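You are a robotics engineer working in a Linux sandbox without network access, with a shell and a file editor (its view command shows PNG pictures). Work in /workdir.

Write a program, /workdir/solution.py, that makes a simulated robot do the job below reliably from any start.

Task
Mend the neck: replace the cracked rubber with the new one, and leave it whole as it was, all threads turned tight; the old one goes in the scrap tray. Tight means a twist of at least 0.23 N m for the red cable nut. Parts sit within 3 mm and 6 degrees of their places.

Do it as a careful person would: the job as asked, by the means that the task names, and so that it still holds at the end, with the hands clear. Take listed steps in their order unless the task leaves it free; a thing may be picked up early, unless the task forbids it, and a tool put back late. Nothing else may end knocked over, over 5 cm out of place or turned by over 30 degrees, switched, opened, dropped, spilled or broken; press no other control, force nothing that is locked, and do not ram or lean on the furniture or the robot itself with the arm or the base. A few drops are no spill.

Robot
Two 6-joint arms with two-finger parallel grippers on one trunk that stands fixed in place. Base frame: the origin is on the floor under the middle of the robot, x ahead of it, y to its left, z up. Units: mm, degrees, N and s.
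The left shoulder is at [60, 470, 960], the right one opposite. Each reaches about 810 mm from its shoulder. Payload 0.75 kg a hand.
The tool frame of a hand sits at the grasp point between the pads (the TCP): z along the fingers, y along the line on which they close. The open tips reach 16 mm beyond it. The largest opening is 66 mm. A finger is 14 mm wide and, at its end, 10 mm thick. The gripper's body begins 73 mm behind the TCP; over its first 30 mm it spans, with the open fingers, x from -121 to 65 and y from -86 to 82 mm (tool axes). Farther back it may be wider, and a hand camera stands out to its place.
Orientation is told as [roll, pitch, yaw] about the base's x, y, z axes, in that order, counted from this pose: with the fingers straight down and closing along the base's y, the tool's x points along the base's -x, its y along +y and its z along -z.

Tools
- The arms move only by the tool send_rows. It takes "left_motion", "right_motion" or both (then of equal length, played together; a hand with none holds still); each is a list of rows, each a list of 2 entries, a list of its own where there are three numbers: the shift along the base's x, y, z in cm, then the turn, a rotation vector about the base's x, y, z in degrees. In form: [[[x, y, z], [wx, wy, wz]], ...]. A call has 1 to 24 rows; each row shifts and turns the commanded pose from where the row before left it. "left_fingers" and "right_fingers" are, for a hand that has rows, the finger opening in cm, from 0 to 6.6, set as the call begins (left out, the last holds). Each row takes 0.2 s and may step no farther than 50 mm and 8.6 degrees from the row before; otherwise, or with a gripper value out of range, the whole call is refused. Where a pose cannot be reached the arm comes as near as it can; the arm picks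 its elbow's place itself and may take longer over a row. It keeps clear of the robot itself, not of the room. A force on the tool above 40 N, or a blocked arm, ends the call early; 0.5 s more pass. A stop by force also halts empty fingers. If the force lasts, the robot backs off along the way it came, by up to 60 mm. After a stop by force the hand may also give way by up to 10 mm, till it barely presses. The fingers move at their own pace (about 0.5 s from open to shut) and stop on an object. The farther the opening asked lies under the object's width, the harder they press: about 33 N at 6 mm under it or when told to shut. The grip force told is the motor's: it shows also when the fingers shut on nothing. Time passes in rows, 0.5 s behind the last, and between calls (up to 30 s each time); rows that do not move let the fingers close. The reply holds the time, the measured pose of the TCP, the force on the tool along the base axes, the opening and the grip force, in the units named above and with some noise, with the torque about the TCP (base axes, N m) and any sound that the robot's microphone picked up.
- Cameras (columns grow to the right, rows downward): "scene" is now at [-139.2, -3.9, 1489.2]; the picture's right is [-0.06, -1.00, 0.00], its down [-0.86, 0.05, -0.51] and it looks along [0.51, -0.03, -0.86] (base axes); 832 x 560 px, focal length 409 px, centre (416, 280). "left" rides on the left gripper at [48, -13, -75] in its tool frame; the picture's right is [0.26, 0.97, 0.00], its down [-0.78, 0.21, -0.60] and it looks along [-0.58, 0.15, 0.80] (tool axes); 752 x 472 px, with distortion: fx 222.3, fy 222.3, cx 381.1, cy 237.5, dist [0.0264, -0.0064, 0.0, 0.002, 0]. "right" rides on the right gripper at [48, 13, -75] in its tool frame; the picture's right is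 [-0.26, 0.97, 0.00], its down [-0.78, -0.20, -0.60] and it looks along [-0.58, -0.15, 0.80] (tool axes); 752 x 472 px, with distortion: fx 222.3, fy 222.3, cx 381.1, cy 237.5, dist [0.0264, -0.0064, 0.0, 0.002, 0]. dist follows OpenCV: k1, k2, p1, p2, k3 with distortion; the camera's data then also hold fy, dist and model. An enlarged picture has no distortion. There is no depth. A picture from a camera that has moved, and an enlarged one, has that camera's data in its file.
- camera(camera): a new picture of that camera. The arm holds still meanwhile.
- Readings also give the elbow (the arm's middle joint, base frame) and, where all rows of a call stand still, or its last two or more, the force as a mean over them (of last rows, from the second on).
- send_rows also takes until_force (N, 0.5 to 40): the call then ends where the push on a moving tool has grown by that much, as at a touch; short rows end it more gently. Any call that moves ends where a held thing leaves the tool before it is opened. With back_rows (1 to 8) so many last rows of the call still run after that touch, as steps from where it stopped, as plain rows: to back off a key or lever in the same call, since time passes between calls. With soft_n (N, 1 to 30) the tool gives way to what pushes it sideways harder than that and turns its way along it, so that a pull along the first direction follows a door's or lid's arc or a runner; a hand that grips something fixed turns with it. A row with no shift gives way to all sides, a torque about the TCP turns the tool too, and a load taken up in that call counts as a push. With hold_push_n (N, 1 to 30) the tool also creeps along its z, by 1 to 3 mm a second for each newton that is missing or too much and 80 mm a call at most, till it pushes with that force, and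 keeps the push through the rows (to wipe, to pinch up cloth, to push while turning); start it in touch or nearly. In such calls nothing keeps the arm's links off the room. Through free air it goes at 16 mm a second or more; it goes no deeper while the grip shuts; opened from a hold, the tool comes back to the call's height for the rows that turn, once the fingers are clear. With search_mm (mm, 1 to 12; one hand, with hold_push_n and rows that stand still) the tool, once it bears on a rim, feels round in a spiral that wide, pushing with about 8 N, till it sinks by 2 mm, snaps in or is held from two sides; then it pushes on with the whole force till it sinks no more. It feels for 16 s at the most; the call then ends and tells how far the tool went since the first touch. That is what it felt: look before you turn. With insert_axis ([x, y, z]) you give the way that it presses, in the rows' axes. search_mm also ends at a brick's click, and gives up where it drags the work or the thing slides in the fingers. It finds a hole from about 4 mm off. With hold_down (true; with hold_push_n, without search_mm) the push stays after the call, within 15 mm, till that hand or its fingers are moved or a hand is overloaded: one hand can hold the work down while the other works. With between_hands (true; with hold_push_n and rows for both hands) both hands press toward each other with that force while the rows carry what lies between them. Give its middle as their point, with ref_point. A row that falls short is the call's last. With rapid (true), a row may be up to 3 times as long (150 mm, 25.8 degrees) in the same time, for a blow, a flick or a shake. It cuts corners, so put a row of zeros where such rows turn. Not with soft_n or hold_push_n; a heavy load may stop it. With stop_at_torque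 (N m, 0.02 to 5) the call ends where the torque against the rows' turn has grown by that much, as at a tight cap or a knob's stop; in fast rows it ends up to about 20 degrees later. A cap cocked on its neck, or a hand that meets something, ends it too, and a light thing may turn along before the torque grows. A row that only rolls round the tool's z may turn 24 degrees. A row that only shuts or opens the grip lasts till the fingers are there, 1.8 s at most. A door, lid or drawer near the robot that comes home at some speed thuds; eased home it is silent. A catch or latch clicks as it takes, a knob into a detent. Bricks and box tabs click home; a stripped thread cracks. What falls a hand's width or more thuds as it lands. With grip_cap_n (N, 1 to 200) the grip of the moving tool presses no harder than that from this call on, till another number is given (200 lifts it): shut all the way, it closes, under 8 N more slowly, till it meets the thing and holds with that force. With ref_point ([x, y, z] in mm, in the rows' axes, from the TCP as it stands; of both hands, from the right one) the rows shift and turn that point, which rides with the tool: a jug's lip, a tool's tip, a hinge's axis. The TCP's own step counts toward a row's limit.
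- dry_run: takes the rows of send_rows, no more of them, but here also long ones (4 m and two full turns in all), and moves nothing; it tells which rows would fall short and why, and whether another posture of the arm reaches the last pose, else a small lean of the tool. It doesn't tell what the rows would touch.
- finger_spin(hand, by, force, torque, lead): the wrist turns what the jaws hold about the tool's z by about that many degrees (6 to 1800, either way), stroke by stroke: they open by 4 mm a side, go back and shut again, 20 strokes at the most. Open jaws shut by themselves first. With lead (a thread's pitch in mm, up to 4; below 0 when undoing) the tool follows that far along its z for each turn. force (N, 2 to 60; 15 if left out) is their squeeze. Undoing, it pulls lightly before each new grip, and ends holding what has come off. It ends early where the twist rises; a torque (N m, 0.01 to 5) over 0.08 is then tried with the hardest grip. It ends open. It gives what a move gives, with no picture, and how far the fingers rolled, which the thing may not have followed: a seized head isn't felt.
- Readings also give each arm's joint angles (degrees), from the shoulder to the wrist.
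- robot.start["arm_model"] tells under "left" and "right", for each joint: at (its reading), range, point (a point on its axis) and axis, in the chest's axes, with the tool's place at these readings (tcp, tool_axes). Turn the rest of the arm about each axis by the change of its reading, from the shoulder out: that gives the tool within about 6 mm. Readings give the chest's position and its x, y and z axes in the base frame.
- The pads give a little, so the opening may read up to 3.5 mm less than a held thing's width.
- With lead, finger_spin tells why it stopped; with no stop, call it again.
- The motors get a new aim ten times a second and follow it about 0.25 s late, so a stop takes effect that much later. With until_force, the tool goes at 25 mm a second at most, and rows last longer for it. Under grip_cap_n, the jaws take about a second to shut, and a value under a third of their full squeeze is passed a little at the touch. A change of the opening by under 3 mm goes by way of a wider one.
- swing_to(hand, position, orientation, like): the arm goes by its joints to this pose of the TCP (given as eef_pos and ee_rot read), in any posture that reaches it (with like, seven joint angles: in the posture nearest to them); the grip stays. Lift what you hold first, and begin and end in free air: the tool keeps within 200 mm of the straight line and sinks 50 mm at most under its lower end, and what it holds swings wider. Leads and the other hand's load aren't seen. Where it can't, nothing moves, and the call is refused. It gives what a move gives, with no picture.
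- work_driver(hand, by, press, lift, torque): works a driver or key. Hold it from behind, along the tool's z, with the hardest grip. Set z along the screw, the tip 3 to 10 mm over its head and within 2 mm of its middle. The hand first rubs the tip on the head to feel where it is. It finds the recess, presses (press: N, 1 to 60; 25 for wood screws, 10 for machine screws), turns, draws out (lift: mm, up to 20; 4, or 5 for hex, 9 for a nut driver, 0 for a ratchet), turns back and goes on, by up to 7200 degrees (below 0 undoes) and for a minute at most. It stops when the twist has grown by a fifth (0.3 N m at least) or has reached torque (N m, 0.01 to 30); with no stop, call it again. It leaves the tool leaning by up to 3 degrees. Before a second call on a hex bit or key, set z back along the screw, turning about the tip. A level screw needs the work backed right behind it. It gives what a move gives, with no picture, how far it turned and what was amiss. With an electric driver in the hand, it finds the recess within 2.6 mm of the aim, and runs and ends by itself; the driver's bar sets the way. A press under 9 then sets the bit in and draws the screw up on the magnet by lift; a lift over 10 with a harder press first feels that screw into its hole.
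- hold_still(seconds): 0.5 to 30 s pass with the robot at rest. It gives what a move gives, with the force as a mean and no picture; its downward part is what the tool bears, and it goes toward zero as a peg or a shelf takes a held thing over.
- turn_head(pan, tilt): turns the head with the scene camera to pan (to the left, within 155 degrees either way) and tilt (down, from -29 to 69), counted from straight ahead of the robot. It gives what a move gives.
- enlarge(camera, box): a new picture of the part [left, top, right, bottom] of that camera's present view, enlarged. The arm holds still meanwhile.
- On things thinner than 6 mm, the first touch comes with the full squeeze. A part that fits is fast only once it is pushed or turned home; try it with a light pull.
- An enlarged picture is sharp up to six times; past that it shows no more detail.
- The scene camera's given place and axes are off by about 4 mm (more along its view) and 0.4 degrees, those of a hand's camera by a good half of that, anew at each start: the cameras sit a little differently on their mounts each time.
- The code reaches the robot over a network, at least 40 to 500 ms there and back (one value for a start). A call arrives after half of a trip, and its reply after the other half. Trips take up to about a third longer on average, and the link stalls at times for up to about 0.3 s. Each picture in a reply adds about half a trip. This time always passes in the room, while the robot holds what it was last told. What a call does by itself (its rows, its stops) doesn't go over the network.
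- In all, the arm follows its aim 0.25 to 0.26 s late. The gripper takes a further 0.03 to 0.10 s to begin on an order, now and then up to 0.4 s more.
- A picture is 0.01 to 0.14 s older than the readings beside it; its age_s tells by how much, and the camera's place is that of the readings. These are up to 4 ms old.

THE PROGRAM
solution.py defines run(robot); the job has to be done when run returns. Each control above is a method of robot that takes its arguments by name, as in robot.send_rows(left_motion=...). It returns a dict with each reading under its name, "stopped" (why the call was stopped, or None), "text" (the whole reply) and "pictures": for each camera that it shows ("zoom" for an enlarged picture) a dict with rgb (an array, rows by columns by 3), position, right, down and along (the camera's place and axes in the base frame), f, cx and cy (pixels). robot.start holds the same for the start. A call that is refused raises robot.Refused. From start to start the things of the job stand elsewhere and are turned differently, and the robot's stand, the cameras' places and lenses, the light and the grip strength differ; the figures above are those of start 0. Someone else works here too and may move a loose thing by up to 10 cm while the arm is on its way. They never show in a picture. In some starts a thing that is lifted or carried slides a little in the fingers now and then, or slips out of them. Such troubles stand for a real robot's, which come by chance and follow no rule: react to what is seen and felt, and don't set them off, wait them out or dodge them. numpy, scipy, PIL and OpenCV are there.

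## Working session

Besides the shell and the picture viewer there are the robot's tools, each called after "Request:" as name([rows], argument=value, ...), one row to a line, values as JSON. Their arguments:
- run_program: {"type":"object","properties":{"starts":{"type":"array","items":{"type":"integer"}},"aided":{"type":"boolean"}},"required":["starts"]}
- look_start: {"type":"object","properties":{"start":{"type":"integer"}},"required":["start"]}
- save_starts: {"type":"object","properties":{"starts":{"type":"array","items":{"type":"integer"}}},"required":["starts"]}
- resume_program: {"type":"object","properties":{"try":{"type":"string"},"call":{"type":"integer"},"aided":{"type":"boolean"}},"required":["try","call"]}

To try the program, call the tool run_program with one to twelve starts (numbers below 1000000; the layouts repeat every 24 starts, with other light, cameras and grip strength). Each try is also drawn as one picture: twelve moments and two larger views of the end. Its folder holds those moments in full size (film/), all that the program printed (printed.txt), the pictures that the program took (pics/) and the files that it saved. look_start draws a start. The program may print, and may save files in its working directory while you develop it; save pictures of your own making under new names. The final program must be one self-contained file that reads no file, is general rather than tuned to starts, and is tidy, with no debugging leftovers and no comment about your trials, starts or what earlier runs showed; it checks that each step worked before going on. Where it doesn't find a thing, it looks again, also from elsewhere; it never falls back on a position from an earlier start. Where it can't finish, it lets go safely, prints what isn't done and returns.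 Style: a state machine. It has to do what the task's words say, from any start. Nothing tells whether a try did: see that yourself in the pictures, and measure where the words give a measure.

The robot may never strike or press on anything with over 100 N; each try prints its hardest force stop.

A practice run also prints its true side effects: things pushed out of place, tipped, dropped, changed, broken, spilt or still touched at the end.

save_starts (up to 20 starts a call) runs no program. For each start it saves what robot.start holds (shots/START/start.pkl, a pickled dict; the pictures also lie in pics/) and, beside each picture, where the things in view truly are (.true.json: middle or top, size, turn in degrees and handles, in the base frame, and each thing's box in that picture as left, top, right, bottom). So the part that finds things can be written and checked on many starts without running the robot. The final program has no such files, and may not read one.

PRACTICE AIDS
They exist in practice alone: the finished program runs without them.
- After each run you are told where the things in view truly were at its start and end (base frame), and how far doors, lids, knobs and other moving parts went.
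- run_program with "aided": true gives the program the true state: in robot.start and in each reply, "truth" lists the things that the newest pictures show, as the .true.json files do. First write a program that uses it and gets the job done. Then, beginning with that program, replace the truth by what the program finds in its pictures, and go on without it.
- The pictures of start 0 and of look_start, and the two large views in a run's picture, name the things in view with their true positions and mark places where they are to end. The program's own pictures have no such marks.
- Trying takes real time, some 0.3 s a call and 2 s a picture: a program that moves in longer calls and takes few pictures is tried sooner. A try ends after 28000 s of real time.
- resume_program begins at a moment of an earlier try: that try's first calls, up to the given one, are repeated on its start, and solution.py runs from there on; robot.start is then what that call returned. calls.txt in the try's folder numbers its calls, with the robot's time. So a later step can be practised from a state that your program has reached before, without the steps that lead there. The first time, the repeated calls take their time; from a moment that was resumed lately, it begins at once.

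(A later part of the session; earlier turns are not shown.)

```bash
cd /workdir && cat src/p2.py
```

```text
# ---------------------------------------------------------------- seeing

TONE_AXES = unit(np.array([[1.0, 1, 1], [1, -1, 0], [1, 1, -2]])) * [[0.4], [1], [1]]


def tone(rgb):
    """Log brightness and two log hues: a step in these is the same in any light."""
    return np.log(np.asarray(rgb, np.float32) + 25) @ TONE_AXES.T.astype(np.float32)


TONES = {name: tone(colour[0]) for name, colour in COLOURS.items()}
HIDDEN = len(COLOURS)


def alike(colour):
    """The colours that a surface of this one may show."""
    return dict(metal=('metal', 'white'), white=('metal', 'white'), plate=('plate', 'black')).get(colour, (colour,))


def balanced(image):
    """The image in the light in which the mat has its usual colour."""
    few = image[::4, ::4].reshape(-1, 3)
    red, green, blue = np.log(few + 1).T
    mat = few[(np.abs(green - (red + blue) / 2 - 0.17) < 0.09) & (np.abs(red - blue) < 0.36) & (few[:, 1] > 50)]
    if len(mat) < 0.02 * len(few):
        return image
    return image * (COLOURS['mat'][0] / np.median(mat, 0)).astype(np.float32)


def colour_labels(image):
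    tones = tone(image)
    return np.argmin([(((tones - TONES[name]) / np.float32([light, hue, hue])) ** 2).sum(2)
                      for name, (_, light, hue) in COLOURS.items()], 0).astype(np.uint8)


class View:
    """A picture without distortion, with its camera's place."""

    def __init__(self, picture):
        self.eye = np.array(picture['position'], float)
        self.axes = Rotation.from_matrix([picture['right'], picture['down'], picture['along']]).as_matrix()
        self.focal = picture['f']
        self.centre = np.array([picture['cx'], picture['cy']]) - 0.5
        self.image = balanced(cv2.GaussianBlur(np.asarray(picture['rgb'], np.float32), (0, 0), 0.7))
        self.labels = np.pad(colour_labels(self.image)[5:-5, 5:-5], 5, constant_values=HIDDEN)

    def placed(self, eye, axes):
        view = copy.copy(self)
        view.eye, view.axes = eye, axes
        return view

    def pixel(self, points):
        local = (np.asarray(points, float) - self.eye) @ self.axes.T
        return self.centre + self.focal * local[..., :2] / np.maximum(local[..., 2:], 1.0)

    def ray(self, pixels):
        slope = (np.asarray(pixels, float) - self.centre) / self.focal
        return unit(np.concatenate([slope, np.ones_like(slope[..., :1])], -1) @ self.axes)

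    def at_height(self, pixels, height):
        ray = self.ray(pixels)
        return self.eye + ray * (height - self.eye[2]) / ray[..., 2:]

    def colours(self, pixels):
        grid = pixels.astype(np.float32).reshape(len(pixels), -1, 2)
        found = cv2.remap(self.image, grid, None, cv2.INTER_LINEAR, borderMode=cv2.BORDER_REPLICATE)
        return found.reshape(*pixels.shape[:-1], 3)

    def label(self, pixels):
        index = np.clip(np.rint(pixels), 0, np.array(self.labels.shape[::-1]) - 1).astype(int)
        return self.labels[index[..., 1], index[..., 0]]

    def share(self, points, colour):
        """Which share of the points along the last but one axis shows that colour, of those in sight."""
        labels = self.label(self.pixel(points))
        wanted = [list(COLOURS).index(name) for name in alike(colour)]
        return np.isin(labels, wanted).sum(-1) / np.maximum((labels != HIDDEN).sum(-1), 0.5 * labels.shape[-1])

    def in_sight(self, points):
        return (self.label(self.pixel(points)) != HIDDEN).mean(-1)

    def without(self, corners, margin=5):
        """The view with the outline of a convex body left out."""
        view = copy.copy(self)
        view.labels = self.labels.copy()
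        hull = cv2.convexHull(np.rint(self.pixel(corners)).astype(np.int32))
        cv2.fillConvexPoly(view.labels, hull, HIDDEN)
        cv2.polylines(view.labels, [hull], True, HIDDEN, 2 * margin)
        return view

    def without_solids(self, solids, margin=3):
        view = self
        for solid in solids:
            view = view.without(silhouette(self.eye, solid, 24)[0], margin)
        return view


def segment(a, b, outward, count):
    """Points on a straight edge, with its direction and the way out of the body."""
    share = (np.arange(count)[:, None] + 0.5) / count
    return a + share * (b - a), np.tile(unit(b - a), (count, 1)), np.tile(outward, (count, 1))


def silhouette(eye, solid, count=72):
    """Points on a cylinder's outline as seen from eye, with directions as in segment."""
    offset = eye - solid.base
    toward = unit(offset - (offset @ solid.axis) * solid.axis + 1e-9)
    across = np.cross(solid.axis, toward)
    distance = offset @ toward
    angle = (np.arange(count)[:, None] + 0.5) * 2 * np.pi / count
    outward = np.cos(angle) * toward + np.sin(angle) * across
    far = distance * np.cos(angle) <= solid.radius
    pieces = [(solid.base + solid.radius * outward + far * solid.height * solid.axis,
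               np.cross(solid.axis, outward), outward)]
    if distance > 1.1 * solid.radius:
        graze = np.arccos(solid.radius / distance)
        for side in (1, -1):
            out = np.cos(graze) * toward + side * np.sin(graze) * across
            foot = solid.base + solid.radius * out
            pieces.append(segment(foot, foot + solid.height * solid.axis, out, max(2, int(solid.height / 2.5))))
    return [np.vstack(column) for column in zip(*pieces)]


def ray_depth(eye, rays, solid):
    """How far each ray goes till it meets the cylinder."""
    offset = eye - solid.base
    level, climb = offset @ solid.axis, rays @ solid.axis + 1e-12
    offset, flat = offset - level * solid.axis, rays - climb[:, None] * solid.axis
    a, b = (flat * flat).sum(1) + 1e-12, flat @ offset
    spread = b * b - a * (offset @ offset - solid.radius ** 2)
    root = np.sqrt(np.maximum(spread, 0))
    caps = np.sort([-level / climb, (solid.height - level) / climb], 0)
    enter, leave = np.maximum((-b - root) / a, caps[0]), np.minimum((-b + root) / a, caps[1])
    return np.where((spread > 0) & (leave > enter) & (enter > 0), enter, np.inf)


Edges = namedtuple('Edges', 'points pixels normals steps')


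def edges_of(view, groups, solids=(), fixture=None):
    """The visible points of some outlines, and the step in tone that each should show."""
    points, along, outward = (np.vstack([group[k] for group in groups]) for k in range(3))
    inside = np.concatenate([[group[3]] * len(group[0]) for group in groups])
    pixels = view.pixel(points)
    tangent = unit(view.pixel(points + 0.1 * along) - pixels + 1e-12)
    normals = tangent[:, ::-1] * [-1, 1]
    normals *= np.sign(((view.pixel(points + 0.1 * outward) - pixels) * normals).sum(1))[:, None]
    distance = np.linalg.norm(points - view.eye, axis=1)
    names = np.array([solid.colour for solid in solids] + ['plate', 'mat'])
    keep, beyond = view.label(pixels) != HIDDEN, []
    for offset in (1.0, 3.5):
        rays = view.ray(pixels + offset * normals)
        plate = np.full(len(rays), np.inf)
        if fixture:
            reach = (TABLE + 10 - view.eye[2]) / rays[:, 2]
            plate = np.where(fixture.on_plate(view.eye + reach[:, None] * rays) & (reach > 0), reach, plate)
        depths = np.array([ray_depth(view.eye, rays, s) for s in solids] + [plate, np.full(len(rays), 1e4)])
        keep &= depths.min(0) > distance - 3
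        beyond.append(names[depths.argmin(0)])
    keep &= (beyond[0] == beyond[1]) & (beyond[0] != inside)
    steps = np.array([TONES[b] - TONES[a] for a, b in zip(inside[keep], beyond[0][keep])]).reshape(-1, 3)
    return Edges(points[keep], pixels[keep], normals[keep], steps)


def find_edges(view, edges, reach):
    """Seek each expected edge along its normal; gives the pixels found and how well they match."""
    pace = 0.5 if reach < 8 else 1.0
    half = int(2 / pace)
    offsets = pace * np.arange(-int(reach / pace) - half - 2, int(reach / pace) + half + 3)
    lines = edges.pixels[:, None] + offsets[:, None] * edges.normals[:, None]
    sideways = (edges.normals[:, ::-1] * [-1.5, 1.5])[:, None]
    profile = sum(view.colours(lines + k * sideways) for k in (-1, 0, 1)) / 3
    tones = tone(profile)
    step = tones[:, 2 * half:] - tones[:, :-2 * half]
    size = (step * unit(edges.steps)[:, None]).sum(2)
    alike = np.clip(size / (np.linalg.norm(step, axis=2) + 1e-6), 0, 1) ** 2
    alike *= np.clip(2 * size / np.linalg.norm(edges.steps, axis=1)[:, None], 0, 1)
    slope = np.linalg.norm(profile[:, 2:] - profile[:, :-2], axis=2)[:, half - 1:-half + 1] / (2 * pace)
    before, here, after = slope[:, :-2], slope[:, 1:-1], slope[:, 2:]
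    match = ((here >= after) & (here > before)) * alike[:, 1:-1] * np.minimum(here / 5, 1)
    offsets = offsets[half + 1:-half - 1]
    best = np.arange(len(match)), (match * np.exp(-0.72 * (offsets / reach) ** 2)).argmax(1)
    bend = np.minimum(before[best] - 2 * here[best] + after[best], -1e-6)
    shift = offsets[best[1]] + pace * np.clip(0.5 * (before[best] - after[best]) / bend, -1, 1)
    return edges.pixels + shift[:, None] * edges.normals, np.where(match[best] > 0.2, match[best], 0)


def register(view, outline, pivot, spread, reaches):
    """Move the camera about pivot till the outline lies on the picture's edges.

    spread tells how far it may be off, in mm and degrees along and about the axes.
    Gives the view as moved and the share of the outline that is confirmed.
    """
    prior = np.diag(np.r_[spread[:3], np.radians(spread[3:])] ** -2.0)
    change, moved, share = np.zeros(6), view, 0.0
    for reach in reaches:
        edges = outline(moved)
        if len(edges.points) < 15:
            return moved, 0.0
        found, match = find_edges(moved, edges, reach)
        scale = max(reach / 3, 0.7)
        for _ in range(3):
            miss = ((moved.pixel(edges.points) - found) * edges.normals).sum(1)
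            local = (edges.points - moved.eye) @ moved.axes.T
            slant = -(edges.normals * local[:, :2]).sum(1) / local[:, 2]
            pull = np.c_[edges.normals, slant] * moved.focal / local[:, 2:] @ moved.axes
            jacobian = -np.c_[pull, np.cross(edges.points - pivot - change[:3], pull)]
            weight = match / (1 + (miss / scale) ** 2) ** 2 / scale ** 2
            change -= np.linalg.solve(jacobian.T @ (jacobian * weight[:, None]) + prior,
                                      jacobian.T @ (weight * miss) + prior @ change)
            swing = turn(change[3:])
            moved = view.placed(pivot + change[:3] + swing @ (view.eye - pivot), view.axes @ swing.T)
        share = float(np.mean((match > 0) & (np.abs(miss) < 1.2)))
    return moved, share


def fixture_outline(fixture):
    solids = fixture.solids()

    def outline(view):
        groups = [(*silhouette(view.eye, s), s.colour) for s in solids if s.radius > ROD_RADIUS]
        return edges_of(view, groups + fixture.plate_edges(view.eye), solids, fixture)
    return outline


def fit_part(view, part, middle, spread, reaches, fixture):
    """The true middle of an upright part that should be there, and the share of its outline that is confirmed."""
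    solids = solids_of(part, middle)
    scene = solids + fixture.solids()

    def outline(moved):
        return edges_of(moved, [(*silhouette(moved.eye, s), s.colour) for s in solids], scene, fixture)
    moved, share = register(view, outline, middle, spread, reaches)
    return view.eye + view.axes.T @ moved.axes @ (middle - moved.eye), share


def arcs(*spans):
    """Points and directions on arcs round z, each given by radius, height, first and last angle, and count."""
    r, z, angle = np.vstack([[(r, z, a) for a in np.radians(np.linspace(*span))] for r, z, *span in spans]).T
    outward = np.c_[np.cos(angle), np.sin(angle), 0 * angle]
    return r[:, None] * outward + z[:, None] * UP, np.cross(UP, outward)


def rims(part, collar_up=False, mouth_points=16):
    """The round edges that show from above and from +x, about the middle of the part's widest piece."""
    radius, half = part.radius, part.height - middle_height(part)
    top, mouth = (half + NUT_COLLAR - 0.5, COLLAR_MOUTH) if collar_up else (half, part.mouth)
    spans = [(radius, part.chamfer - half, -65, 65, 26), (radius, half - 0.8, -75, 75, 16),
             (radius - 0.8, half, -75, 75, 16), (radius, half - part.chamfer, 80, 280, 40),
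             (mouth, top, 0, 340, mouth_points), (BORE, top - mouth + BORE, 80, 280, mouth_points - 2)]
    return arcs(*spans, *[(COLLAR_RADIUS, top, 0, 345, 24)] * collar_up)


def edge_strength(view, blur):
    """A function that rates closed lines by the contrast across them, whatever the colours."""
    image = cv2.GaussianBlur(100 * np.log(view.image + 25), (0, 0), blur)
    dx, dy = (cv2.Sobel(image, cv2.CV_32F, k, 1 - k, ksize=1) * max(blur, 1) / 2 for k in (1, 0))
    tensor = np.dstack([(dx * dx).mean(2), (dx * dy).mean(2), (dy * dy).mean(2)])

    def strength(points, along):
        pixels = view.pixel(points)
        u, v = np.moveaxis(unit(view.pixel(points + 0.1 * along) - pixels), -1, 0)
        xx, xy, yy = np.moveaxis(cv2.remap(tensor, pixels.astype(np.float32), None, cv2.INTER_LINEAR), -1, 0)
        across = np.maximum(xx * v * v - 2 * xy * u * v + yy * u * u, 0)
        return np.log1p(np.sqrt(across) * (across / (xx + yy + 0.1)) ** 2).mean(1)
    return strength


def combinations(*values):
    return np.stack(np.meshgrid(*values), -1).reshape(-1, len(values)).astype(float)


def climb(rate, start, steps, paces=(1, 1, 1, 0.5, 0.5, 0.5, 0.25, 0.25, 0.12)):
    """The best numbers near start, sought in ever shorter steps, and their rating."""
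    star = combinations(*[[-1, 0, 1]] * len(start)) * steps
    for pace in paces:
        tries = start + pace * star
        ratings = rate(tries)
        start = tries[ratings.argmax()]
    return start, ratings.max()


def facing_frames(axes, toward):
    """For each axis three rows: the way toward the camera across it, the way to the side, and itself."""
    side = unit(np.cross(axes, toward) + 1e-9)
    return np.stack([np.cross(side, axes), side, axes], 1)


def fit_held(view, part, middle, frame):
    """Middle, axis and edge strength of a part that may have slid and tipped between the pads.

    The z of frame is where its axis should be, and the y is the line on which the fingers close.
    """
    toward = unit((view.eye - middle) @ frame * [1, 0, 1])
    slides = np.array([np.cross([0, 1, 0], toward), toward, [0, 1, 0]]) @ frame.T
    points, along = rims(part)

    def placed(changes):
        axes = turn(np.radians(changes[:, [4, 3, 3]] * [1, 1, 0]))[:, :, 2] @ frame.T
        return middle + changes[:, :3] @ slides, axes

    def rate(changes):
        middles, axes = placed(changes)
        frames = facing_frames(axes, view.eye - middles)
        doubt = 0.002 * ((changes / [3, 2, 0.4, 8, 1]) ** 2).sum(1)
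        return strength(middles[:, None] + points @ frames, along @ frames) - doubt

    tries = combinations(np.arange(-10, 10.1, 0.5), np.arange(-8, 9, 2), [0], np.arange(-36, 37, 3), [0])
    strength = edge_strength(view, 1.6)
    start = tries[rate(tries).argmax()]
    strength = edge_strength(view, 0.5)
    change, rating = climb(rate, start, [0.3, 1, 0.3, 1.5, 0.8])
    (middle,), (axis,) = placed(change[None])
    return middle, axis, rating


def fit_loose(view, part, middle, floor, collar_up):
    """Middle, axis and rating of a part that lies near middle in any way, with that end toward the camera."""
    radius, half = part.radius, part.height - middle_height(part)
    toward = unit(view.eye - middle)
    slides = facing_frames(toward[None], view.axes[0])[0]
    points, along = rims(part, collar_up, 40 if part is NUT else 16)
    for side in (1, -1):
        wall = segment(np.array([0, side * radius, -half]), np.array([0, side * radius, half]), UP, 6)
        points, along = np.r_[points, wall[0]], np.r_[along, wall[1]]
    inside, outside = (arcs((radius + by, half + by, 90, 270, 14), (radius + by, -half - by, -90, 90, 14))[0]
                       for by in (-1.8, 2.2))
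    if part is NUT:
        inside = np.r_[inside, ring([COLLAR_RADIUS - 2], (half + NUT_COLLAR - 1.5) * (1 if collar_up else -1))]

    def placed(changes):
        return middle + changes[:, :3] @ slides, turn(np.radians(changes[:, 3:]) @ slides[:2]) @ toward

    def rate(changes):
        middles, axes = placed(changes)
        frames = facing_frames(axes, view.eye - middles)
        within, without = (view.share(middles[:, None] + p @ frames, part.colour) for p in (inside, outside))
        rise = axes[:, 2] * (-1 if collar_up else 1)
        aloft = middles[:, 2] - depth_below(part, rise) - floor
        doubt = (np.minimum(aloft, 0) / 20) ** 2 + (np.maximum(aloft, 0) / 60) ** 2
        doubt += 0.25 * np.minimum(np.abs(np.sin(2 * np.arccos(np.clip(rise, -1, 1)))) / 0.5, 1) ** 2
        doubt += np.maximum(np.linalg.norm(changes[:, 3:], axis=1) - 92, 0)
        return strength(middles[:, None] + points @ frames, along @ frames) + within - without - doubt

    near = np.arange(-3, 4) * radius / 8
    tries = combinations(near, near, [0, 20], *[np.arange(-90, 91, 15)] * 2)
    tries = tries[np.linalg.norm(tries[:, 3:], axis=1) < 95]
    strength = edge_strength(view, 3.0)
    ratings, starts = rate(tries), []
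    for _ in range(5):
        start = tries[ratings.argmax()]
        ratings[np.linalg.norm(tries[:, 3:] - start[3:], axis=1) < 40] = -np.inf
        starts.append(climb(rate, start, [1, 1, 5, 5, 5], (1, 1, 1, 1, 0.5))[0])
    strength = edge_strength(view, 0.8)
    change, rating = max((climb(rate, start, [0.5, 0.5, 2, 3, 3]) for start in starts), key=lambda found: found[1])
    (middle,), (axis,) = placed(change[None])
    return (middle, -axis, rating + 0.1) if collar_up else (middle, axis, rating)


def ring(radii, height, count=12):
    angle = 2 * np.pi * np.arange(count) / count
    return np.vstack([np.c_[r * np.cos(angle + r), r * np.sin(angle + r), np.full(count, height)] for r in radii])


def grid(centre, half, pace):
    """Places on the floor plan round a centre, shaped to be added to a list of points."""
    steps = pace * np.arange(-int(half / pace), int(half / pace) + 1)
    x, y = np.meshgrid(centre[0] + steps, centre[1] + steps)
    return np.c_[x.ravel(), y.ravel(), np.zeros(x.size)][:, None]


def best_place(score, places):
    """The middle of the best scoring places, and their score."""
    best = score.argmax()
    near = (score >= score[best] - 0.03) & (np.linalg.norm(places[:, 0] - places[best], axis=1) < 15)
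    return places[near, 0].mean(0), float(score[best])


def spot_neck(view, centre, half):
    """The whole neck, known by its red nut on the blue plate over the dark base."""
    places = grid(centre, half, 4)
    score = view.share(places + ring((8, 11), seat(10) - 0.5), 'red')
    score *= np.minimum(2 * view.share(places + ring((19, 24), seat(8)), 'blue'), 1)
    score *= 0.5 + np.minimum(view.share(places + ring((42, 52), PLATE_TOP), 'plate'), 0.5)
    return best_place(score, places)


def plate_yaw(view, origin):
    """How the base plate is turned, from its dark corners and its white label."""
    corners = np.array([[x, y, PLATE_TOP] for x in (-55, 55) for y in (-55, -38, 38, 55)])
    label = np.array([[x, y, PLATE_TOP] for x in (-53, -45) for y in np.linspace(-30, 30, 9)])
    yaws = np.arange(-180, 180, 3)
    turned = np.array([about_z(yaw).T for yaw in yaws])
    score = view.share(origin + corners @ turned, 'plate') + view.share(origin + label @ turned, 'white')
    best = np.exp(1j * np.radians(yaws[score >= score.max() - 0.06]))
    return np.degrees(np.angle(best.mean()))


def top_face(part):
    """Points on the top of a part that rests at the origin."""
    return ring(np.linspace(7.5, part.radius - 2.5, 3), part.height)


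def spot_part(view, part, places):
    """How much each place looks like that part lying flat on it with something else round it."""
    inner = view.share(places + top_face(part), part.colour)
    score = np.zeros(len(places))
    likely = inner > 0.4
    if likely.any():
        away = unit((places[likely] - view.eye) * [1, 1, 0])
        rim = ring([part.radius + 5], 0, 24)
        around = places[likely] + rim + ((away * rim).sum(2) > 0)[..., None] * part.height * UP
        other = 1 - view.share(around, part.colour)
        ground = view.share(around, 'mat') + view.share(around, 'yellow')
        score[likely] = inner[likely] * other * (0.5 + 0.5 * ground)
    return score


def spot_tray(view, centre, half):
    """Middle, turn and score of the yellow tray."""
    places = grid(centre, half, 10)
    places = places[view.share(places + ring((10, 25, 40), 755), 'yellow') > 0.5]
    if not len(places):
        return None, 0.0, 0.0
    places = grid(np.median(places[:, 0], 0), 45, 3)
    side = np.linspace(-0.8, 0.8, 7)
    frame = np.array([[a, b] for s in (-1, 1) for k in side for a, b in ((s, k), (k, s))])
    inner, outer = (np.c_[frame * (TRAY_HALF + by), np.full(len(frame), TRAY_TOP - 1)] for by in (-3, 5))
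    found = []
    for yaw in range(0, 180, 6):
        inside, outside = (places + points @ about_z(yaw).T for points in (inner, outer))
        near = ((outside - places) * (view.eye - places)).sum(2, where=[True, True, False]) > 0
        outside[near, 2] = TABLE
        found.append((*best_place(view.share(inside, 'yellow') * (1 - view.share(outside, 'yellow')), places), yaw))
    middle, score, yaw = max(found, key=lambda entry: entry[1])
    return middle, yaw, score
```

```bash
cd /workdir && cat src/p3.py
```

```text
# ---------------------------------------------------------------- the arms

TIP = 15.4
FULL_OPENING = 66.0
SPARE_REACH = 6.0
STRAIGHT_DOWN = np.diag([-1.0, 1.0, -1.0])
JOINTS = [0, 1, 3, 4, 5, 6]
STILL = [[0, 0, 0], [0, 0, 0]]

Pose = namedtuple('Pose', 'point axes')


class Setback(Exception):
    """A step did not work out."""


def between(a, b, share):
    return Pose(a.point + share * (b.point - a.point), turn(share * turn_vector(b.axes @ a.axes.T)) @ a.axes)


def gap(a, b):
    """The shift and the turn, in mm and degrees, that lead from pose a to pose b."""
    return b.point - a.point, np.degrees(turn_vector(b.axes @ a.axes.T))


def finger_corners(opening, side, z):
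    """A finger's section at z in the tool frame: pad front, pad back, outer back, outer front."""
    back, inner = TIP - z, opening / 2
    outer = inner + 1.66 + 0.447 * back
    x0, x1 = -1.7 - 0.111 * back, 8.4 + 0.197 * back
    return np.array([[x0, side * inner, z], [x1, side * inner, z], [x1, side * outer, z], [x0, side * outer, z]])


def fit_fingers(view, opening):
    """A view in the tool frame, moved till the fingers' outline fits, and the share of it that is confirmed."""
    groups = []
    for side in (1, -1):
        tip, root = finger_corners(opening, side, TIP), finger_corners(opening, side, -4.0)
        groups += [(*segment(tip[0], tip[1], np.array([0, -side, 1.0]), 14), 'black'),
                   (*segment(tip[2], root[2], np.array([1.0, side, 1]), 20), 'black')]
    edges = edges_of(view, groups)
    shifts = combinations(*[np.arange(-7, 7.1, 0.7)] * 3)
    pixels = view.pixel(edges.points - shifts[:, None])
    inner, outer = (view.colours(pixels + by * edges.normals).max(2) < 85 for by in (-4, 4))
    shift = shifts[((inner & ~outer).mean(1) - 0.002 * (shifts ** 2).sum(1)).argmax()]
    return register(view.placed(view.eye + shift, view.axes), lambda v: edges_of(v, groups), view.eye + shift,
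                    [2.5, 2.5, 2.5, 0.3, 0.3, 0.3], (10, 7, 5, 3, 2))


class Chain:
    """The kinematics of one arm."""

    def __init__(self, model, chest, chest_axes):
        self.zero = np.radians(model['at'])[JOINTS]
        self.limits = np.radians(model['range'])[JOINTS]
        self.points = chest + np.array(model['point'])[JOINTS] @ chest_axes
        self.axes = unit(np.array(model['axis'])[JOINTS] @ chest_axes)
        tool = Rotation.from_matrix((np.array(model['tool_axes']) @ chest_axes).T).as_matrix()
        self.tool = Pose(chest + np.array(model['tcp']) @ chest_axes, tool)
        self.shoulder, elbow, wrist = self.points[[1, 2, 4]]
        self.upper, self.lower = np.linalg.norm(elbow - self.shoulder), np.linalg.norm(wrist - elbow)
        self.hand = np.linalg.norm(self.tool.point - wrist)

    def forward(self, angles):
        swing, shift, points, axes = np.eye(3), np.zeros(3), [], []
        for point, axis, joint in zip(self.points, self.axes, turn(self.axes * (angles - self.zero)[:, None])):
            points.append(swing @ point + shift)
            axes.append(swing @ axis)
            shift, swing = shift + swing @ (point - joint @ point), swing @ joint
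        tip = swing @ self.tool.point + shift
        return Pose(tip, swing @ self.tool.axes), np.c_[np.cross(axes, tip - np.array(points)), axes].T

    def inverse(self, pose, angles):
        for _ in range(25):
            now, jacobian = self.forward(angles)
            step = np.linalg.solve(jacobian, np.r_[pose.point - now.point, turn_vector(pose.axes @ now.axes.T)])
            angles = angles + step * 0.3 / max(np.abs(step).max(), 0.3)
            if np.abs(step).max() < 1e-4:
                break
        return angles

    def wrist(self, pose):
        return pose.point - self.hand * pose.axes[:, 2]

    def spare_reach(self, pose):
        return self.upper + self.lower - np.linalg.norm(self.wrist(pose) - self.shoulder)

    def wrist_bend(self, pose):
        """How far the hand points down from the forearm's line; near 0 the wrist cannot steer."""
        reach = self.wrist(pose) - self.shoulder
        distance, away = np.linalg.norm(reach), unit(reach * [1, 1, 0])
        inner = np.arccos(min((self.lower ** 2 + distance ** 2 - self.upper ** 2) / (2 * self.lower * distance), 1))
        hand = np.arctan2(-pose.axes[2, 2], pose.axes[:, 2] @ away)
        return np.degrees(hand - inner + np.arcsin(reach[2] / distance))


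class Arm:
    """One arm. Poses given to it and taken from it are true ones, as its camera has found them.

    Its joints sag and stick, so every aim leads the joint by an amount that is learnt on the way.
    """

    def __init__(self, robot, side):
        start = robot.start
        self.robot, self.side = robot, side
        self.chain = Chain(start['arm_model'][side], np.array(start['chest position']), np.array(start['chest axes']))
        self.shift, self.swing = np.zeros(3), np.eye(3)
        self.lead = np.radians([0, -0.9, -0.45, 0.05, -0.15, 0, 0.15, 0.8, 0.35, 0.1, 0.2, 0.18])
        self.doubt = np.diag(np.radians([0.1, 0.3, 0.3, 0.1, 0.2, 0.1, 0.05, 0.15, 0.1, 0.05, 0.07, 0.07]) ** 2)
        self.sense(start)
        self.aim = None
        camera = View(start['pictures'][side])
        self.listed_mount = Pose((camera.eye - self.read.point) @ self.read.axes, camera.axes @ self.read.axes)
        self.mount = self.listed_mount

    def sense(self, reply):
        def reading(name):
            return np.array(reply[f'{self.side}_{name}'], float)
        axes = Rotation.from_euler('xyz', reading('ee_rot'), degrees=True).as_matrix() @ STRAIGHT_DOWN
        self.read = Pose(reading('eef_pos'), axes)
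        self.opening, self.torque = float(reading('opening')), reading('ft_torque')
        angles = np.radians(reading('joint angles'))[JOINTS]
        pose, jacobian = self.chain.forward(angles)
        weight = np.r_[[1 / 0.1] * 3, [1 / np.radians(0.05)] * 3]
        miss = np.r_[self.read.point - pose.point, turn_vector(axes @ pose.axes.T)] * weight
        system = np.r_[jacobian * weight[:, None], np.eye(6) / np.radians(0.04)]
        self.angles = angles + np.linalg.lstsq(system, np.r_[miss, np.zeros(6)], rcond=None)[0]

    @property
    def pose(self):
        return Pose(self.read.point + self.shift, self.swing @ self.read.axes)

    def as_read(self, pose):
        return Pose(pose.point - self.shift, self.swing.T @ pose.axes)

    def spare_reach(self, pose):
        return self.chain.spare_reach(self.as_read(pose))

    def reaches(self, pose):
        """Whether the arm can work at that pose and a little above it."""
        above = Pose(pose.point + 25 * UP, pose.axes)
        return self.spare_reach(above) > 2 * SPARE_REACH and self.chain.wrist_bend(pose) > 15

    def eased(self, pose):
        """The pose with as much more lean as the arm needs to reach it."""
        hinge = np.cross(unit((pose.point - self.chain.shoulder) * [1, 1, 0]), UP)
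        for _ in range(20):
            lack = SPARE_REACH - self.spare_reach(pose)
            if lack < 0.1:
                return pose
            pose = Pose(pose.point, turn(hinge * lack / self.chain.hand) @ pose.axes)
        raise Setback('the place is out of reach')

    def facing(self, point, lean, yaw=0.0):
        """Tool axes that lean away from the shoulder, with the pads upright."""
        away = point - self.chain.shoulder
        return about_z(np.degrees(np.arctan2(away[1], away[0])) + yaw) @ turn([0, -np.radians(lean), 0]) @ STRAIGHT_DOWN

    def yaw(self, pose):
        """How far a pose is turned anticlockwise from facing away from the shoulder."""
        across = pose.axes[:, 1] @ self.facing(pose.point, 0)
        return np.degrees(np.arctan2(across[0], across[1]))

    def anchor(self):
        """Make the robot's commanded pose known, where the arm stands."""
        angles = self.angles + self.lead[:6]
        aim = self.chain.forward(angles)[0]
        euler = Rotation.from_matrix(aim.axes @ STRAIGHT_DOWN).as_euler('xyz', degrees=True)
        try:
            self.sense(self.robot.swing_to(hand=self.side, position=aim.point.tolist(), orientation=euler.tolist(),
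                                           like=np.insert(np.degrees(angles), 2, 0).tolist()))
            self.aim = aim
        except self.robot.Refused:
            self.aim = self.aim or self.read

    def send(self, aims, rapid=False, **options):
        """Run the commanded pose through aims."""
        limit = 2.9 if rapid else 0.97
        poses = [self.aim]
        for aim in aims:
            shift, twist = gap(poses[-1], aim)
            count = int(max(np.linalg.norm(shift) / 50, np.linalg.norm(twist) / 8.6) / limit) + 1
            poses += [between(poses[-1], aim, (k + 1) / count) for k in range(count)]
        for first in range(0, len(poses) - 1, 24):
            batch = poses[first:first + 25]
            rows = [[(shift / 10).tolist(), twist.tolist()] for shift, twist in map(gap, batch, batch[1:])]
            reply = self.robot.send_rows(**{f'{self.side}_motion': rows}, rapid=rapid, **options)
            self.sense(reply)
            self.aim = batch[-1]
            if reply['stopped']:
                self.aim = None
                raise Setback(reply['stopped'])

    def follow(self, path, free=True, **options):
        """Take the tool through a list of poses. Only a free move tells about sag and friction."""
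        if self.aim is None:
            self.anchor()
        start = angles = turned_at = self.angles
        least = np.radians([0.03, 0.04, 0.05, 0.08, 0.08, 0.1])
        signs, aims = np.zeros(6), []
        for pose in path:
            angles = self.chain.inverse(self.as_read(self.eased(pose)), angles)
            moves = np.abs(angles - turned_at) > least
            signs = np.where(moves, np.sign(angles - turned_at), signs)
            turned_at = np.where(moves, angles, turned_at)
            aims.append(angles + self.lead[:6] + signs * self.lead[6:])
        poses = [self.chain.forward(aim)[0] for aim in aims + [angles + self.lead[:6]]]
        self.send(poses[:-1] + [poses[-2]] * 2 + poses[-1:], **options)
        travel = np.degrees(np.abs(self.angles - start)[:5].max())
        self.doubt += np.diag(np.radians([0.01, 0.03, 0.03, 0.01, 0.02, 0.01] + [0.005] * 6) ** 2) * (1 + travel)
        if free and signs.any():
            self.learn(aims[-1] - self.angles, signs)

    def learn(self, lag, signs):
        """Kalman update of each joint's sag and dead band from how far it fell short."""
        moved = signs != 0
        model = np.c_[np.eye(6), np.diag(signs)][moved]
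        scatter = np.linalg.inv(self.chain.forward(self.angles)[1])[moved] * np.r_[[0.7] * 3, [np.radians(0.05)] * 3]
        noise = scatter @ scatter.T + np.eye(moved.sum()) * np.radians(0.06) ** 2
        gain = self.doubt @ model.T @ np.linalg.inv(model @ self.doubt @ model.T + noise)
        self.lead += gain @ np.clip(lag[moved] - model @ self.lead, -0.03, 0.03)
        self.doubt -= gain @ model @ self.doubt

    def move(self, goal, speed=130.0, free=True, **options):
        """Go straight to a pose, easing in and out."""
        start = self.pose
        shift, twist = gap(start, goal)
        rows = int(max(np.linalg.norm(shift) / (0.2 * speed), np.linalg.norm(twist) / 5.5) * 1.3) + 1
        shares = np.linspace(0, 1, rows + 1)[1:]
        shares = shares - 0.3 * np.sin(2 * np.pi * shares) / np.pi
        self.follow([between(start, goal, share) for share in shares], free, **options)

    def settle(self, goal, within, speed):
        """Go to a pose and correct till the tool is that near to it; twice as much is let pass in height."""
        for _ in range(4):
            self.move(goal, speed)
            if np.linalg.norm((goal.point - self.pose.point) * [1, 1, 0.5]) < within:
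                break

    def wriggle(self, goal, radius):
        """Go slowly to a pose while the wrist makes small circles, so that a hole's chamfer finds its peg."""
        start, rows, path = self.pose, 20, []
        for row in range(1, rows + 1):
            pose, size = between(start, goal, row / rows), radius * min(row, rows - row, 2) / 2
            swing = turn(size / self.chain.hand * np.array([np.cos(row), np.sin(row), 0]))
            wrist = self.chain.wrist(pose)
            path.append(Pose(wrist + swing @ (pose.point - wrist), swing @ pose.axes))
        self.follow(path, free=False)

    def roll(self, degrees, pace, twist):
        """Turn the last joint alone, anticlockwise from above. Tells whether that twist has stopped it."""
        aim, angles = self.aim, np.linspace(0, degrees, int(abs(degrees) / pace) + 2)[1:]
        try:
            self.send([Pose(aim.point, aim.axes @ about_z(-angle)) for angle in angles], rapid=True, stop_at_torque=twist)
        except Setback as stop:
            if 'torque' not in str(stop):
                raise
            return True
        return False

    def fingers(self, opening):
        self.sense(self.robot.send_rows(**{f'{self.side}_motion': [STILL], f'{self.side}_fingers': opening / 10}))

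    def picture(self, box):
        """An enlarged picture of the hand's camera, with the pose that the motors read at that moment."""
        view = View(self.robot.enlarge(camera=self.side, box=box)['pictures']['zoom'])
        axes = view.axes.T @ self.listed_mount.axes
        self.read = Pose(view.eye - axes @ self.listed_mount.point, axes)
        return view

    def look(self, box=(140, 0, 620, 300)):
        """A view from the hand in the true frame, with the fingers left out."""
        view = self.picture(list(box)).placed(*self.mount)
        for side in (1, -1):
            view = view.without(np.r_[finger_corners(self.opening, side, TIP), finger_corners(self.opening, side, -45)])
        pose = self.pose
        return view.placed(pose.point + pose.axes @ view.eye, view.axes @ pose.axes.T)

    def calibrate(self):
        """Find how the camera sits on the hand, from the outline of the open fingers."""
        moved, share = fit_fingers(self.picture([250, 100, 510, 263]).placed(*self.listed_mount), self.opening)
        if share > 0.5:
            self.mount = Pose(moved.eye, moved.axes)
        return share > 0.5

    def adopt(self, view):
        """Take the camera's place in a view that was fitted to the fixture as the truth."""
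        axes = view.axes.T @ self.mount.axes
        self.swing = axes @ self.read.axes.T
        self.shift = view.eye - axes @ self.mount.point - self.read.point
```

```bash
cd /workdir && cat src/p4.py
```

```text
# ---------------------------------------------------------------- the bench

STAND_FRONT, STAND_TOP = 200.0, 840.0
PAD_MIDDLE = 3.6
LEANS = (12, 17, 22, 28, 34, 40, 46)
BACK_LEANS = (-28, -20, -10, 0)
MOST_LEAN = 50
FLAT = 0.99

Grip = namedtuple('Grip', 'arm lean yaw')


def box_points(x, y, heights):
    return np.array([[a, b, c] for a in np.linspace(*x, 7) for b in np.linspace(*y, 7) for c in heights])


HAND = np.vstack([box_points((-40, 40), (-86, 86), [-73, -110]), box_points((-121, 65), (-35, 35), [-73, -135]),
                  box_points((-45, 45), (-45, 45), [-160, -200, -240])])


def flat_distance(a, b):
    return np.linalg.norm((a - b)[..., :2], axis=-1)


def box_distance(points, middle, axes, half):
    outside = np.abs((points - middle) @ axes)[..., :2] - half
    return np.linalg.norm(np.maximum(outside, 0), axis=-1) + np.minimum(outside.max(-1), 0)


def opening_for(part):
    return min(2 * part.radius + 14, FULL_OPENING)


@functools.cache
def open_fingers(part):
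    return np.vstack([finger_corners(opening_for(part), side, z) for side in (1, -1) for z in (TIP, 0, -20, -45)])


def resting_on(part, place):
    """The middle of a part that stands upright on a place."""
    return place + middle_height(part) * UP


def grip_pose(grip, part, middle, rise=1.0, on_pad=PAD_MIDDLE):
    """The hand's pose that has a part's rim between the pads, the tips just above what it rests on.

    rise is the upward component of the part's axis; a part on its side is gripped just past its middle.
    """
    lean, axes = np.radians(grip.lean), grip.arm.facing(middle, grip.lean, grip.yaw)
    if abs(rise) < 0.8:
        return Pose(middle - axes @ [on_pad, 0, TIP - 6], axes)
    depth = depth_below(part, np.sign(rise))
    spare = (1.5 if depth < 5.5 else 2.5) + 5 * abs(np.sin(lean))
    return Pose(middle + spare / 2 * UP - axes @ [on_pad, 0, TIP - (depth - spare / 2) / np.cos(lean)], axes)


def upright_lean(part, axis):
    """The hand's lean at which a part stands upright that has this axis in the tool frame."""
    period = 360 if part is NUT else 180
    return (np.degrees(np.arctan2(-axis[0], -axis[2])) + 50) % period - 50


class Item:
    """One single part: its level on the rod, and how it was last seen to lie if it is off the rod.

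    It is astray as long as it is not known to lie flat on the mat.
    """

    def __init__(self, part, level):
        self.part, self.level = part, level
        self.middle, self.axis, self.astray = None, UP, False
        self.mistaken = []

    def lose(self):
        self.middle, self.axis, self.astray = None, UP, True


class Bench:
    """What is known of the table, and the grips and places that follow from it."""

    def __init__(self, arms, fixture, overview):
        self.arms, self.fixture, self.overview = arms, fixture, overview
        self.items = [Item(part, level) for level, part in enumerate(WHOLE_NECK)]
        self.scrap = Item(CRACKED, fixture.parts.index(CRACKED))
        self.new = self.items[self.scrap.level]
        self.tray, self.tray_in_sight, self.spoiled = None, False, []
        origin = fixture.origin
        places = grid(origin, 400, 10) + TABLE * UP
        self.lookalikes = places[spot_part(overview.without_solids(fixture.solids()), DISC, places) > 0.4, 0]
        ys, xs = origin[1] + np.arange(-300, 301, 20), origin[0] + np.arange(60, 400, 4)
        cells = np.stack(np.broadcast_arrays(xs, ys[:, None], TABLE), -1)
        ends = np.where(overview.share(cells[:, :, None], 'mat') > 0, xs, 0).max(1)
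        ends = np.array([ends[max(k - 2, 0):k + 3].max() for k in range(len(ends))])
        self.far_edge = ys, np.where(ends > 0, ends, xs[-1])
        self.look_for_tray(overview, origin, 400)
        self.new.lose()

    def loose_items(self, but=None):
        return [item for item in self.items + [self.scrap] if item.middle is not None and item is not but]

    def inside_tray(self, points):
        """How far points are within the tray's walls."""
        return -box_distance(points, *self.tray, TRAY_HALF) if self.tray else np.full(points.shape[:-1], -1e3)

    def floor(self, points):
        """The height of what a part would rest on at these points."""
        floor = np.where(self.inside_tray(points) > 0, TRAY_FLOOR, TABLE)
        floor = np.where(box_distance(points, self.fixture.origin, self.fixture.axes, 60) < 0, PLATE_TOP, floor)
        for solid in self.fixture.solids():
            floor = np.where(flat_distance(points, solid.base) < solid.radius, solid.base[2] + solid.height, floor)
        return floor

    def distance(self, points, but=None):
        """How far points are beside or above the things that are known to stand on the table."""
        things = [(box_distance(points, self.fixture.origin, self.fixture.axes, 60), PLATE_TOP),
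                  (np.abs(self.inside_tray(points) - 1) - 1, TRAY_TOP)]
        things += [(flat_distance(points, s.base) - s.radius, s.base[2] + s.height) for s in self.fixture.solids()]
        things += [(flat_distance(points, item.middle) - item.part.radius, 2 * item.middle[2] - TABLE)
                   for item in self.loose_items(but)]
        things += [(flat_distance(points, place) - 20, TABLE + 40) for place in self.lookalikes[::3]]
        return np.min([np.maximum(beside, points[..., 2] - top) for beside, top in things], 0)

    def finger_room(self, pose, item):
        return self.distance(pose.point + open_fingers(item.part) @ pose.axes.T, item).min()

    def workable(self, arm, pose, item):
        """Whether the arm reaches a pose round an item, clear of the table, the things on it and its own stand."""
        if not arm.reaches(pose):
            return False
        points = pose.point + HAND @ pose.axes.T
        x, y, z = points.T
        stand = np.maximum(x - STAND_FRONT, z - STAND_TOP)
        wall = np.interp(y, *self.far_edge) + 0.4 * (z - TABLE) - x
        return (min(stand.min(), wall.min(), z.min() - TABLE + 4) > 12 and self.distance(points, item).min() > 12
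                and self.finger_room(pose, item) > -3)

    def reaches_rod(self, grip, part):
        return grip.arm.reaches(grip_pose(grip._replace(yaw=0), part, resting_on(part, self.fixture.at(ROD_TIP - 15))))

    def scrap_place(self):
        return resting_on(CRACKED, self.tray.point + TRAY_FLOOR * UP)

    def scrap_grip(self, arm):
        """The most upright way in which that arm reaches into the tray, if any."""
        grips = (Grip(arm, lean, yaw) for lean in LEANS[:5] for yaw in (0, -20, 20, -40, 40))
        return next((grip for grip in grips
                     if self.workable(arm, grip_pose(grip, CRACKED, self.scrap_place()), self.scrap)), None)

    def delivers(self, item, arm, lean):
        """Whether an item that stands upright in that hand at that lean can go straight to where it belongs."""
        if item is self.scrap:
            way = self.scrap_grip(arm)
            return way is not None and abs(way.lean - lean) < 25
        return -5 < lean < LEANS[2] + 4 and self.reaches_rod(Grip(arm, lean, 0), item.part)

    def grips(self, item, in_use):
        """The ways to pick up a loose item, each with its cost.

        A part that has toppled is gripped so that leaning the hand over tips it toward upright.
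        """
        costs, delivers = {}, functools.cache(self.delivers)
        for grip in itertools.starmap(Grip, itertools.product(self.arms, BACK_LEANS + LEANS, range(-165, 166, 15))):
            pose = grip_pose(grip, item.part, item.middle, item.axis[2])
            axis = item.axis @ pose.axes
            if abs(axis[1]) < 0.35 and self.workable(grip.arm, pose, item):
                lean = round(upright_lean(item.part, axis))
                awkward = abs(lean - LEANS[0]) + 2 * abs(lean - np.clip(lean, LEANS[0], MOST_LEAN)) + 0.12 * abs(grip.yaw)
                unsafe = 100 * abs(axis[1]) + 6 * max(10 - self.finger_room(pose, item), 0)
                costs[grip] = awkward + unsafe + 30 * (not delivers(item, grip.arm, lean)) + 4 * (grip.arm is not in_use)
        return costs

    def free_spot(self, item, arm, lean):
        """A clear place on the mat that the arm reaches at that lean and from which the item can be delivered.

        Gives the item's middle there and the hand's pose, or None.
        """
        part, need = item.part, item.part.radius + 22
        places = grid(self.fixture.origin, 300, 10) + TABLE * UP
        clear = self.overview.share(places + ring(np.linspace(8, need - 8, 4), 0, 16), 'mat') > 0.97
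        places = places[clear & (self.overview.in_sight(places + ring([need], 0)) == 1), 0]
        for spoiled in self.spoiled:
            places = places[flat_distance(places, spoiled) > 50]
        room = np.minimum(self.distance(places, item), -self.inside_tray(places))
        places, room = resting_on(part, places[room > need]), room[room > need]
        reach = flat_distance(places, arm.chain.shoulder)
        cost = np.abs(flat_distance(places, self.fixture.origin) - 150) + 0.3 * np.maximum(reach - 520, 0) + 0.3 * room
        ways = [(price + 0.5 * abs(yaw), k, yaw) for k, price in enumerate(cost) for yaw in (0, -30, 30, -55, 55, -80, 80)]
        onward = [(hand, slant) for slant in LEANS[:3] for hand in self.arms if self.delivers(item, hand, slant)]
        for _, k, yaw in sorted(ways):
            pose = grip_pose(Grip(arm, lean, yaw), part, places[k])
            if self.workable(arm, pose, item) and any(
                    self.workable(hand, grip_pose(Grip(hand, slant, twist), part, places[k]), item)
                    for hand, slant in onward for twist in (0, -30, 30)):
                return places[k], pose
        return None

    def grip_on_rod(self, item, in_use):
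        """A grip that takes the item off the rod and on to the tray or to a free place."""
        grips = [Grip(arm, lean, 0) for lean in LEANS[:3] for arm in self.arms]
        grips = [grip for grip in grips if self.reaches_rod(grip, item.part)]
        grips.sort(key=lambda grip: grip.lean + 8 * (grip.arm is not in_use))
        direct = (grip for grip in grips if item is self.scrap and self.delivers(item, grip.arm, grip.lean))
        by_mat = (grip for grip in grips if self.free_spot(item, grip.arm, grip.lean))
        return next(itertools.chain(direct, by_mat), None)

    def look_for_tray(self, view, centre, half):
        middle, yaw, score = spot_tray(view, centre, half)
        note('tray', middle, yaw, score)
        self.tray_in_sight = score > 0.6
        if self.tray_in_sight:
            self.tray = Pose(middle, about_z(yaw))
        return self.tray_in_sight

    def look_for(self, view, item, centre, half):
        """The likeliest middle of a loose item round a place and its score, leaving out what is something else."""
        part, origin = item.part, self.fixture.origin
        places = grid(centre, half, 3)[:, 0]
        places = places[(places[:, 0] > STAND_FRONT) & (places[:, 0] < np.interp(places[:, 1], *self.far_edge) + 10)]
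        taken = [(origin, part.radius + ROD_RADIUS)] + [(place, 20) for place in item.mistaken]
        taken += [(other.middle, 30) for other in self.loose_items(item) if other.part.colour in alike(part.colour)]
        taken += [(place, 40) for place in self.lookalikes if part.colour in alike('metal')]
        for place, radius in taken:
            places = places[flat_distance(places, place) > radius]
        if not len(places):
            return None, 0.0
        places[:, 2] = self.floor(places)
        aloft, places = places[:, 2] > FIRST_SEAT, places[:, None]
        scores = spot_part(view.without_solids(self.fixture.solids()), part, places)
        if aloft.any():
            scores[aloft] = spot_part(view, part, places[aloft])
        place, score = best_place(scores * (1 - 0.1 * flat_distance(places[:, 0], centre) / half), places)
        note('spot', part.name, place, score)
        return resting_on(part, place), score

    def measure(self, view, item):
        """Find exactly where and how a loose item lies that is near its known place. Tells whether it is there."""
        part, floor = item.part, item.middle[2] - middle_height(item.part)
        middle, share = fit_part(view, part, item.middle, [5, 5, 2, 1, 1, 0.1], (14, 9, 5, 3, 2), self.fixture)
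        axis = UP
        note('fit', middle, share)
        if share < 0.6 or item.astray or part is NUT:
            fits = [fit_loose(view, part, item.middle, floor, collar_up) for collar_up in {False, part is NUT}]
            loose, axis, rating = max(fits, key=lambda fit: fit[2])
            note('loose', loose, axis * 57, [round(float(fit[2]), 2) for fit in fits])
            if rating < 2.45:
                return False
            axis = axis if part is NUT else axis * np.sign(axis[2])
            axis = np.sign(axis[2]) * UP if abs(axis[2]) > FLAT else axis
            if share < 0.6 or axis[2] < FLAT or np.linalg.norm(middle - loose) > 4:
                middle = loose
        item.middle, item.axis = middle, axis
        item.astray = bool(axis[2] < FLAT or self.floor(middle) > TABLE)
        return True
```

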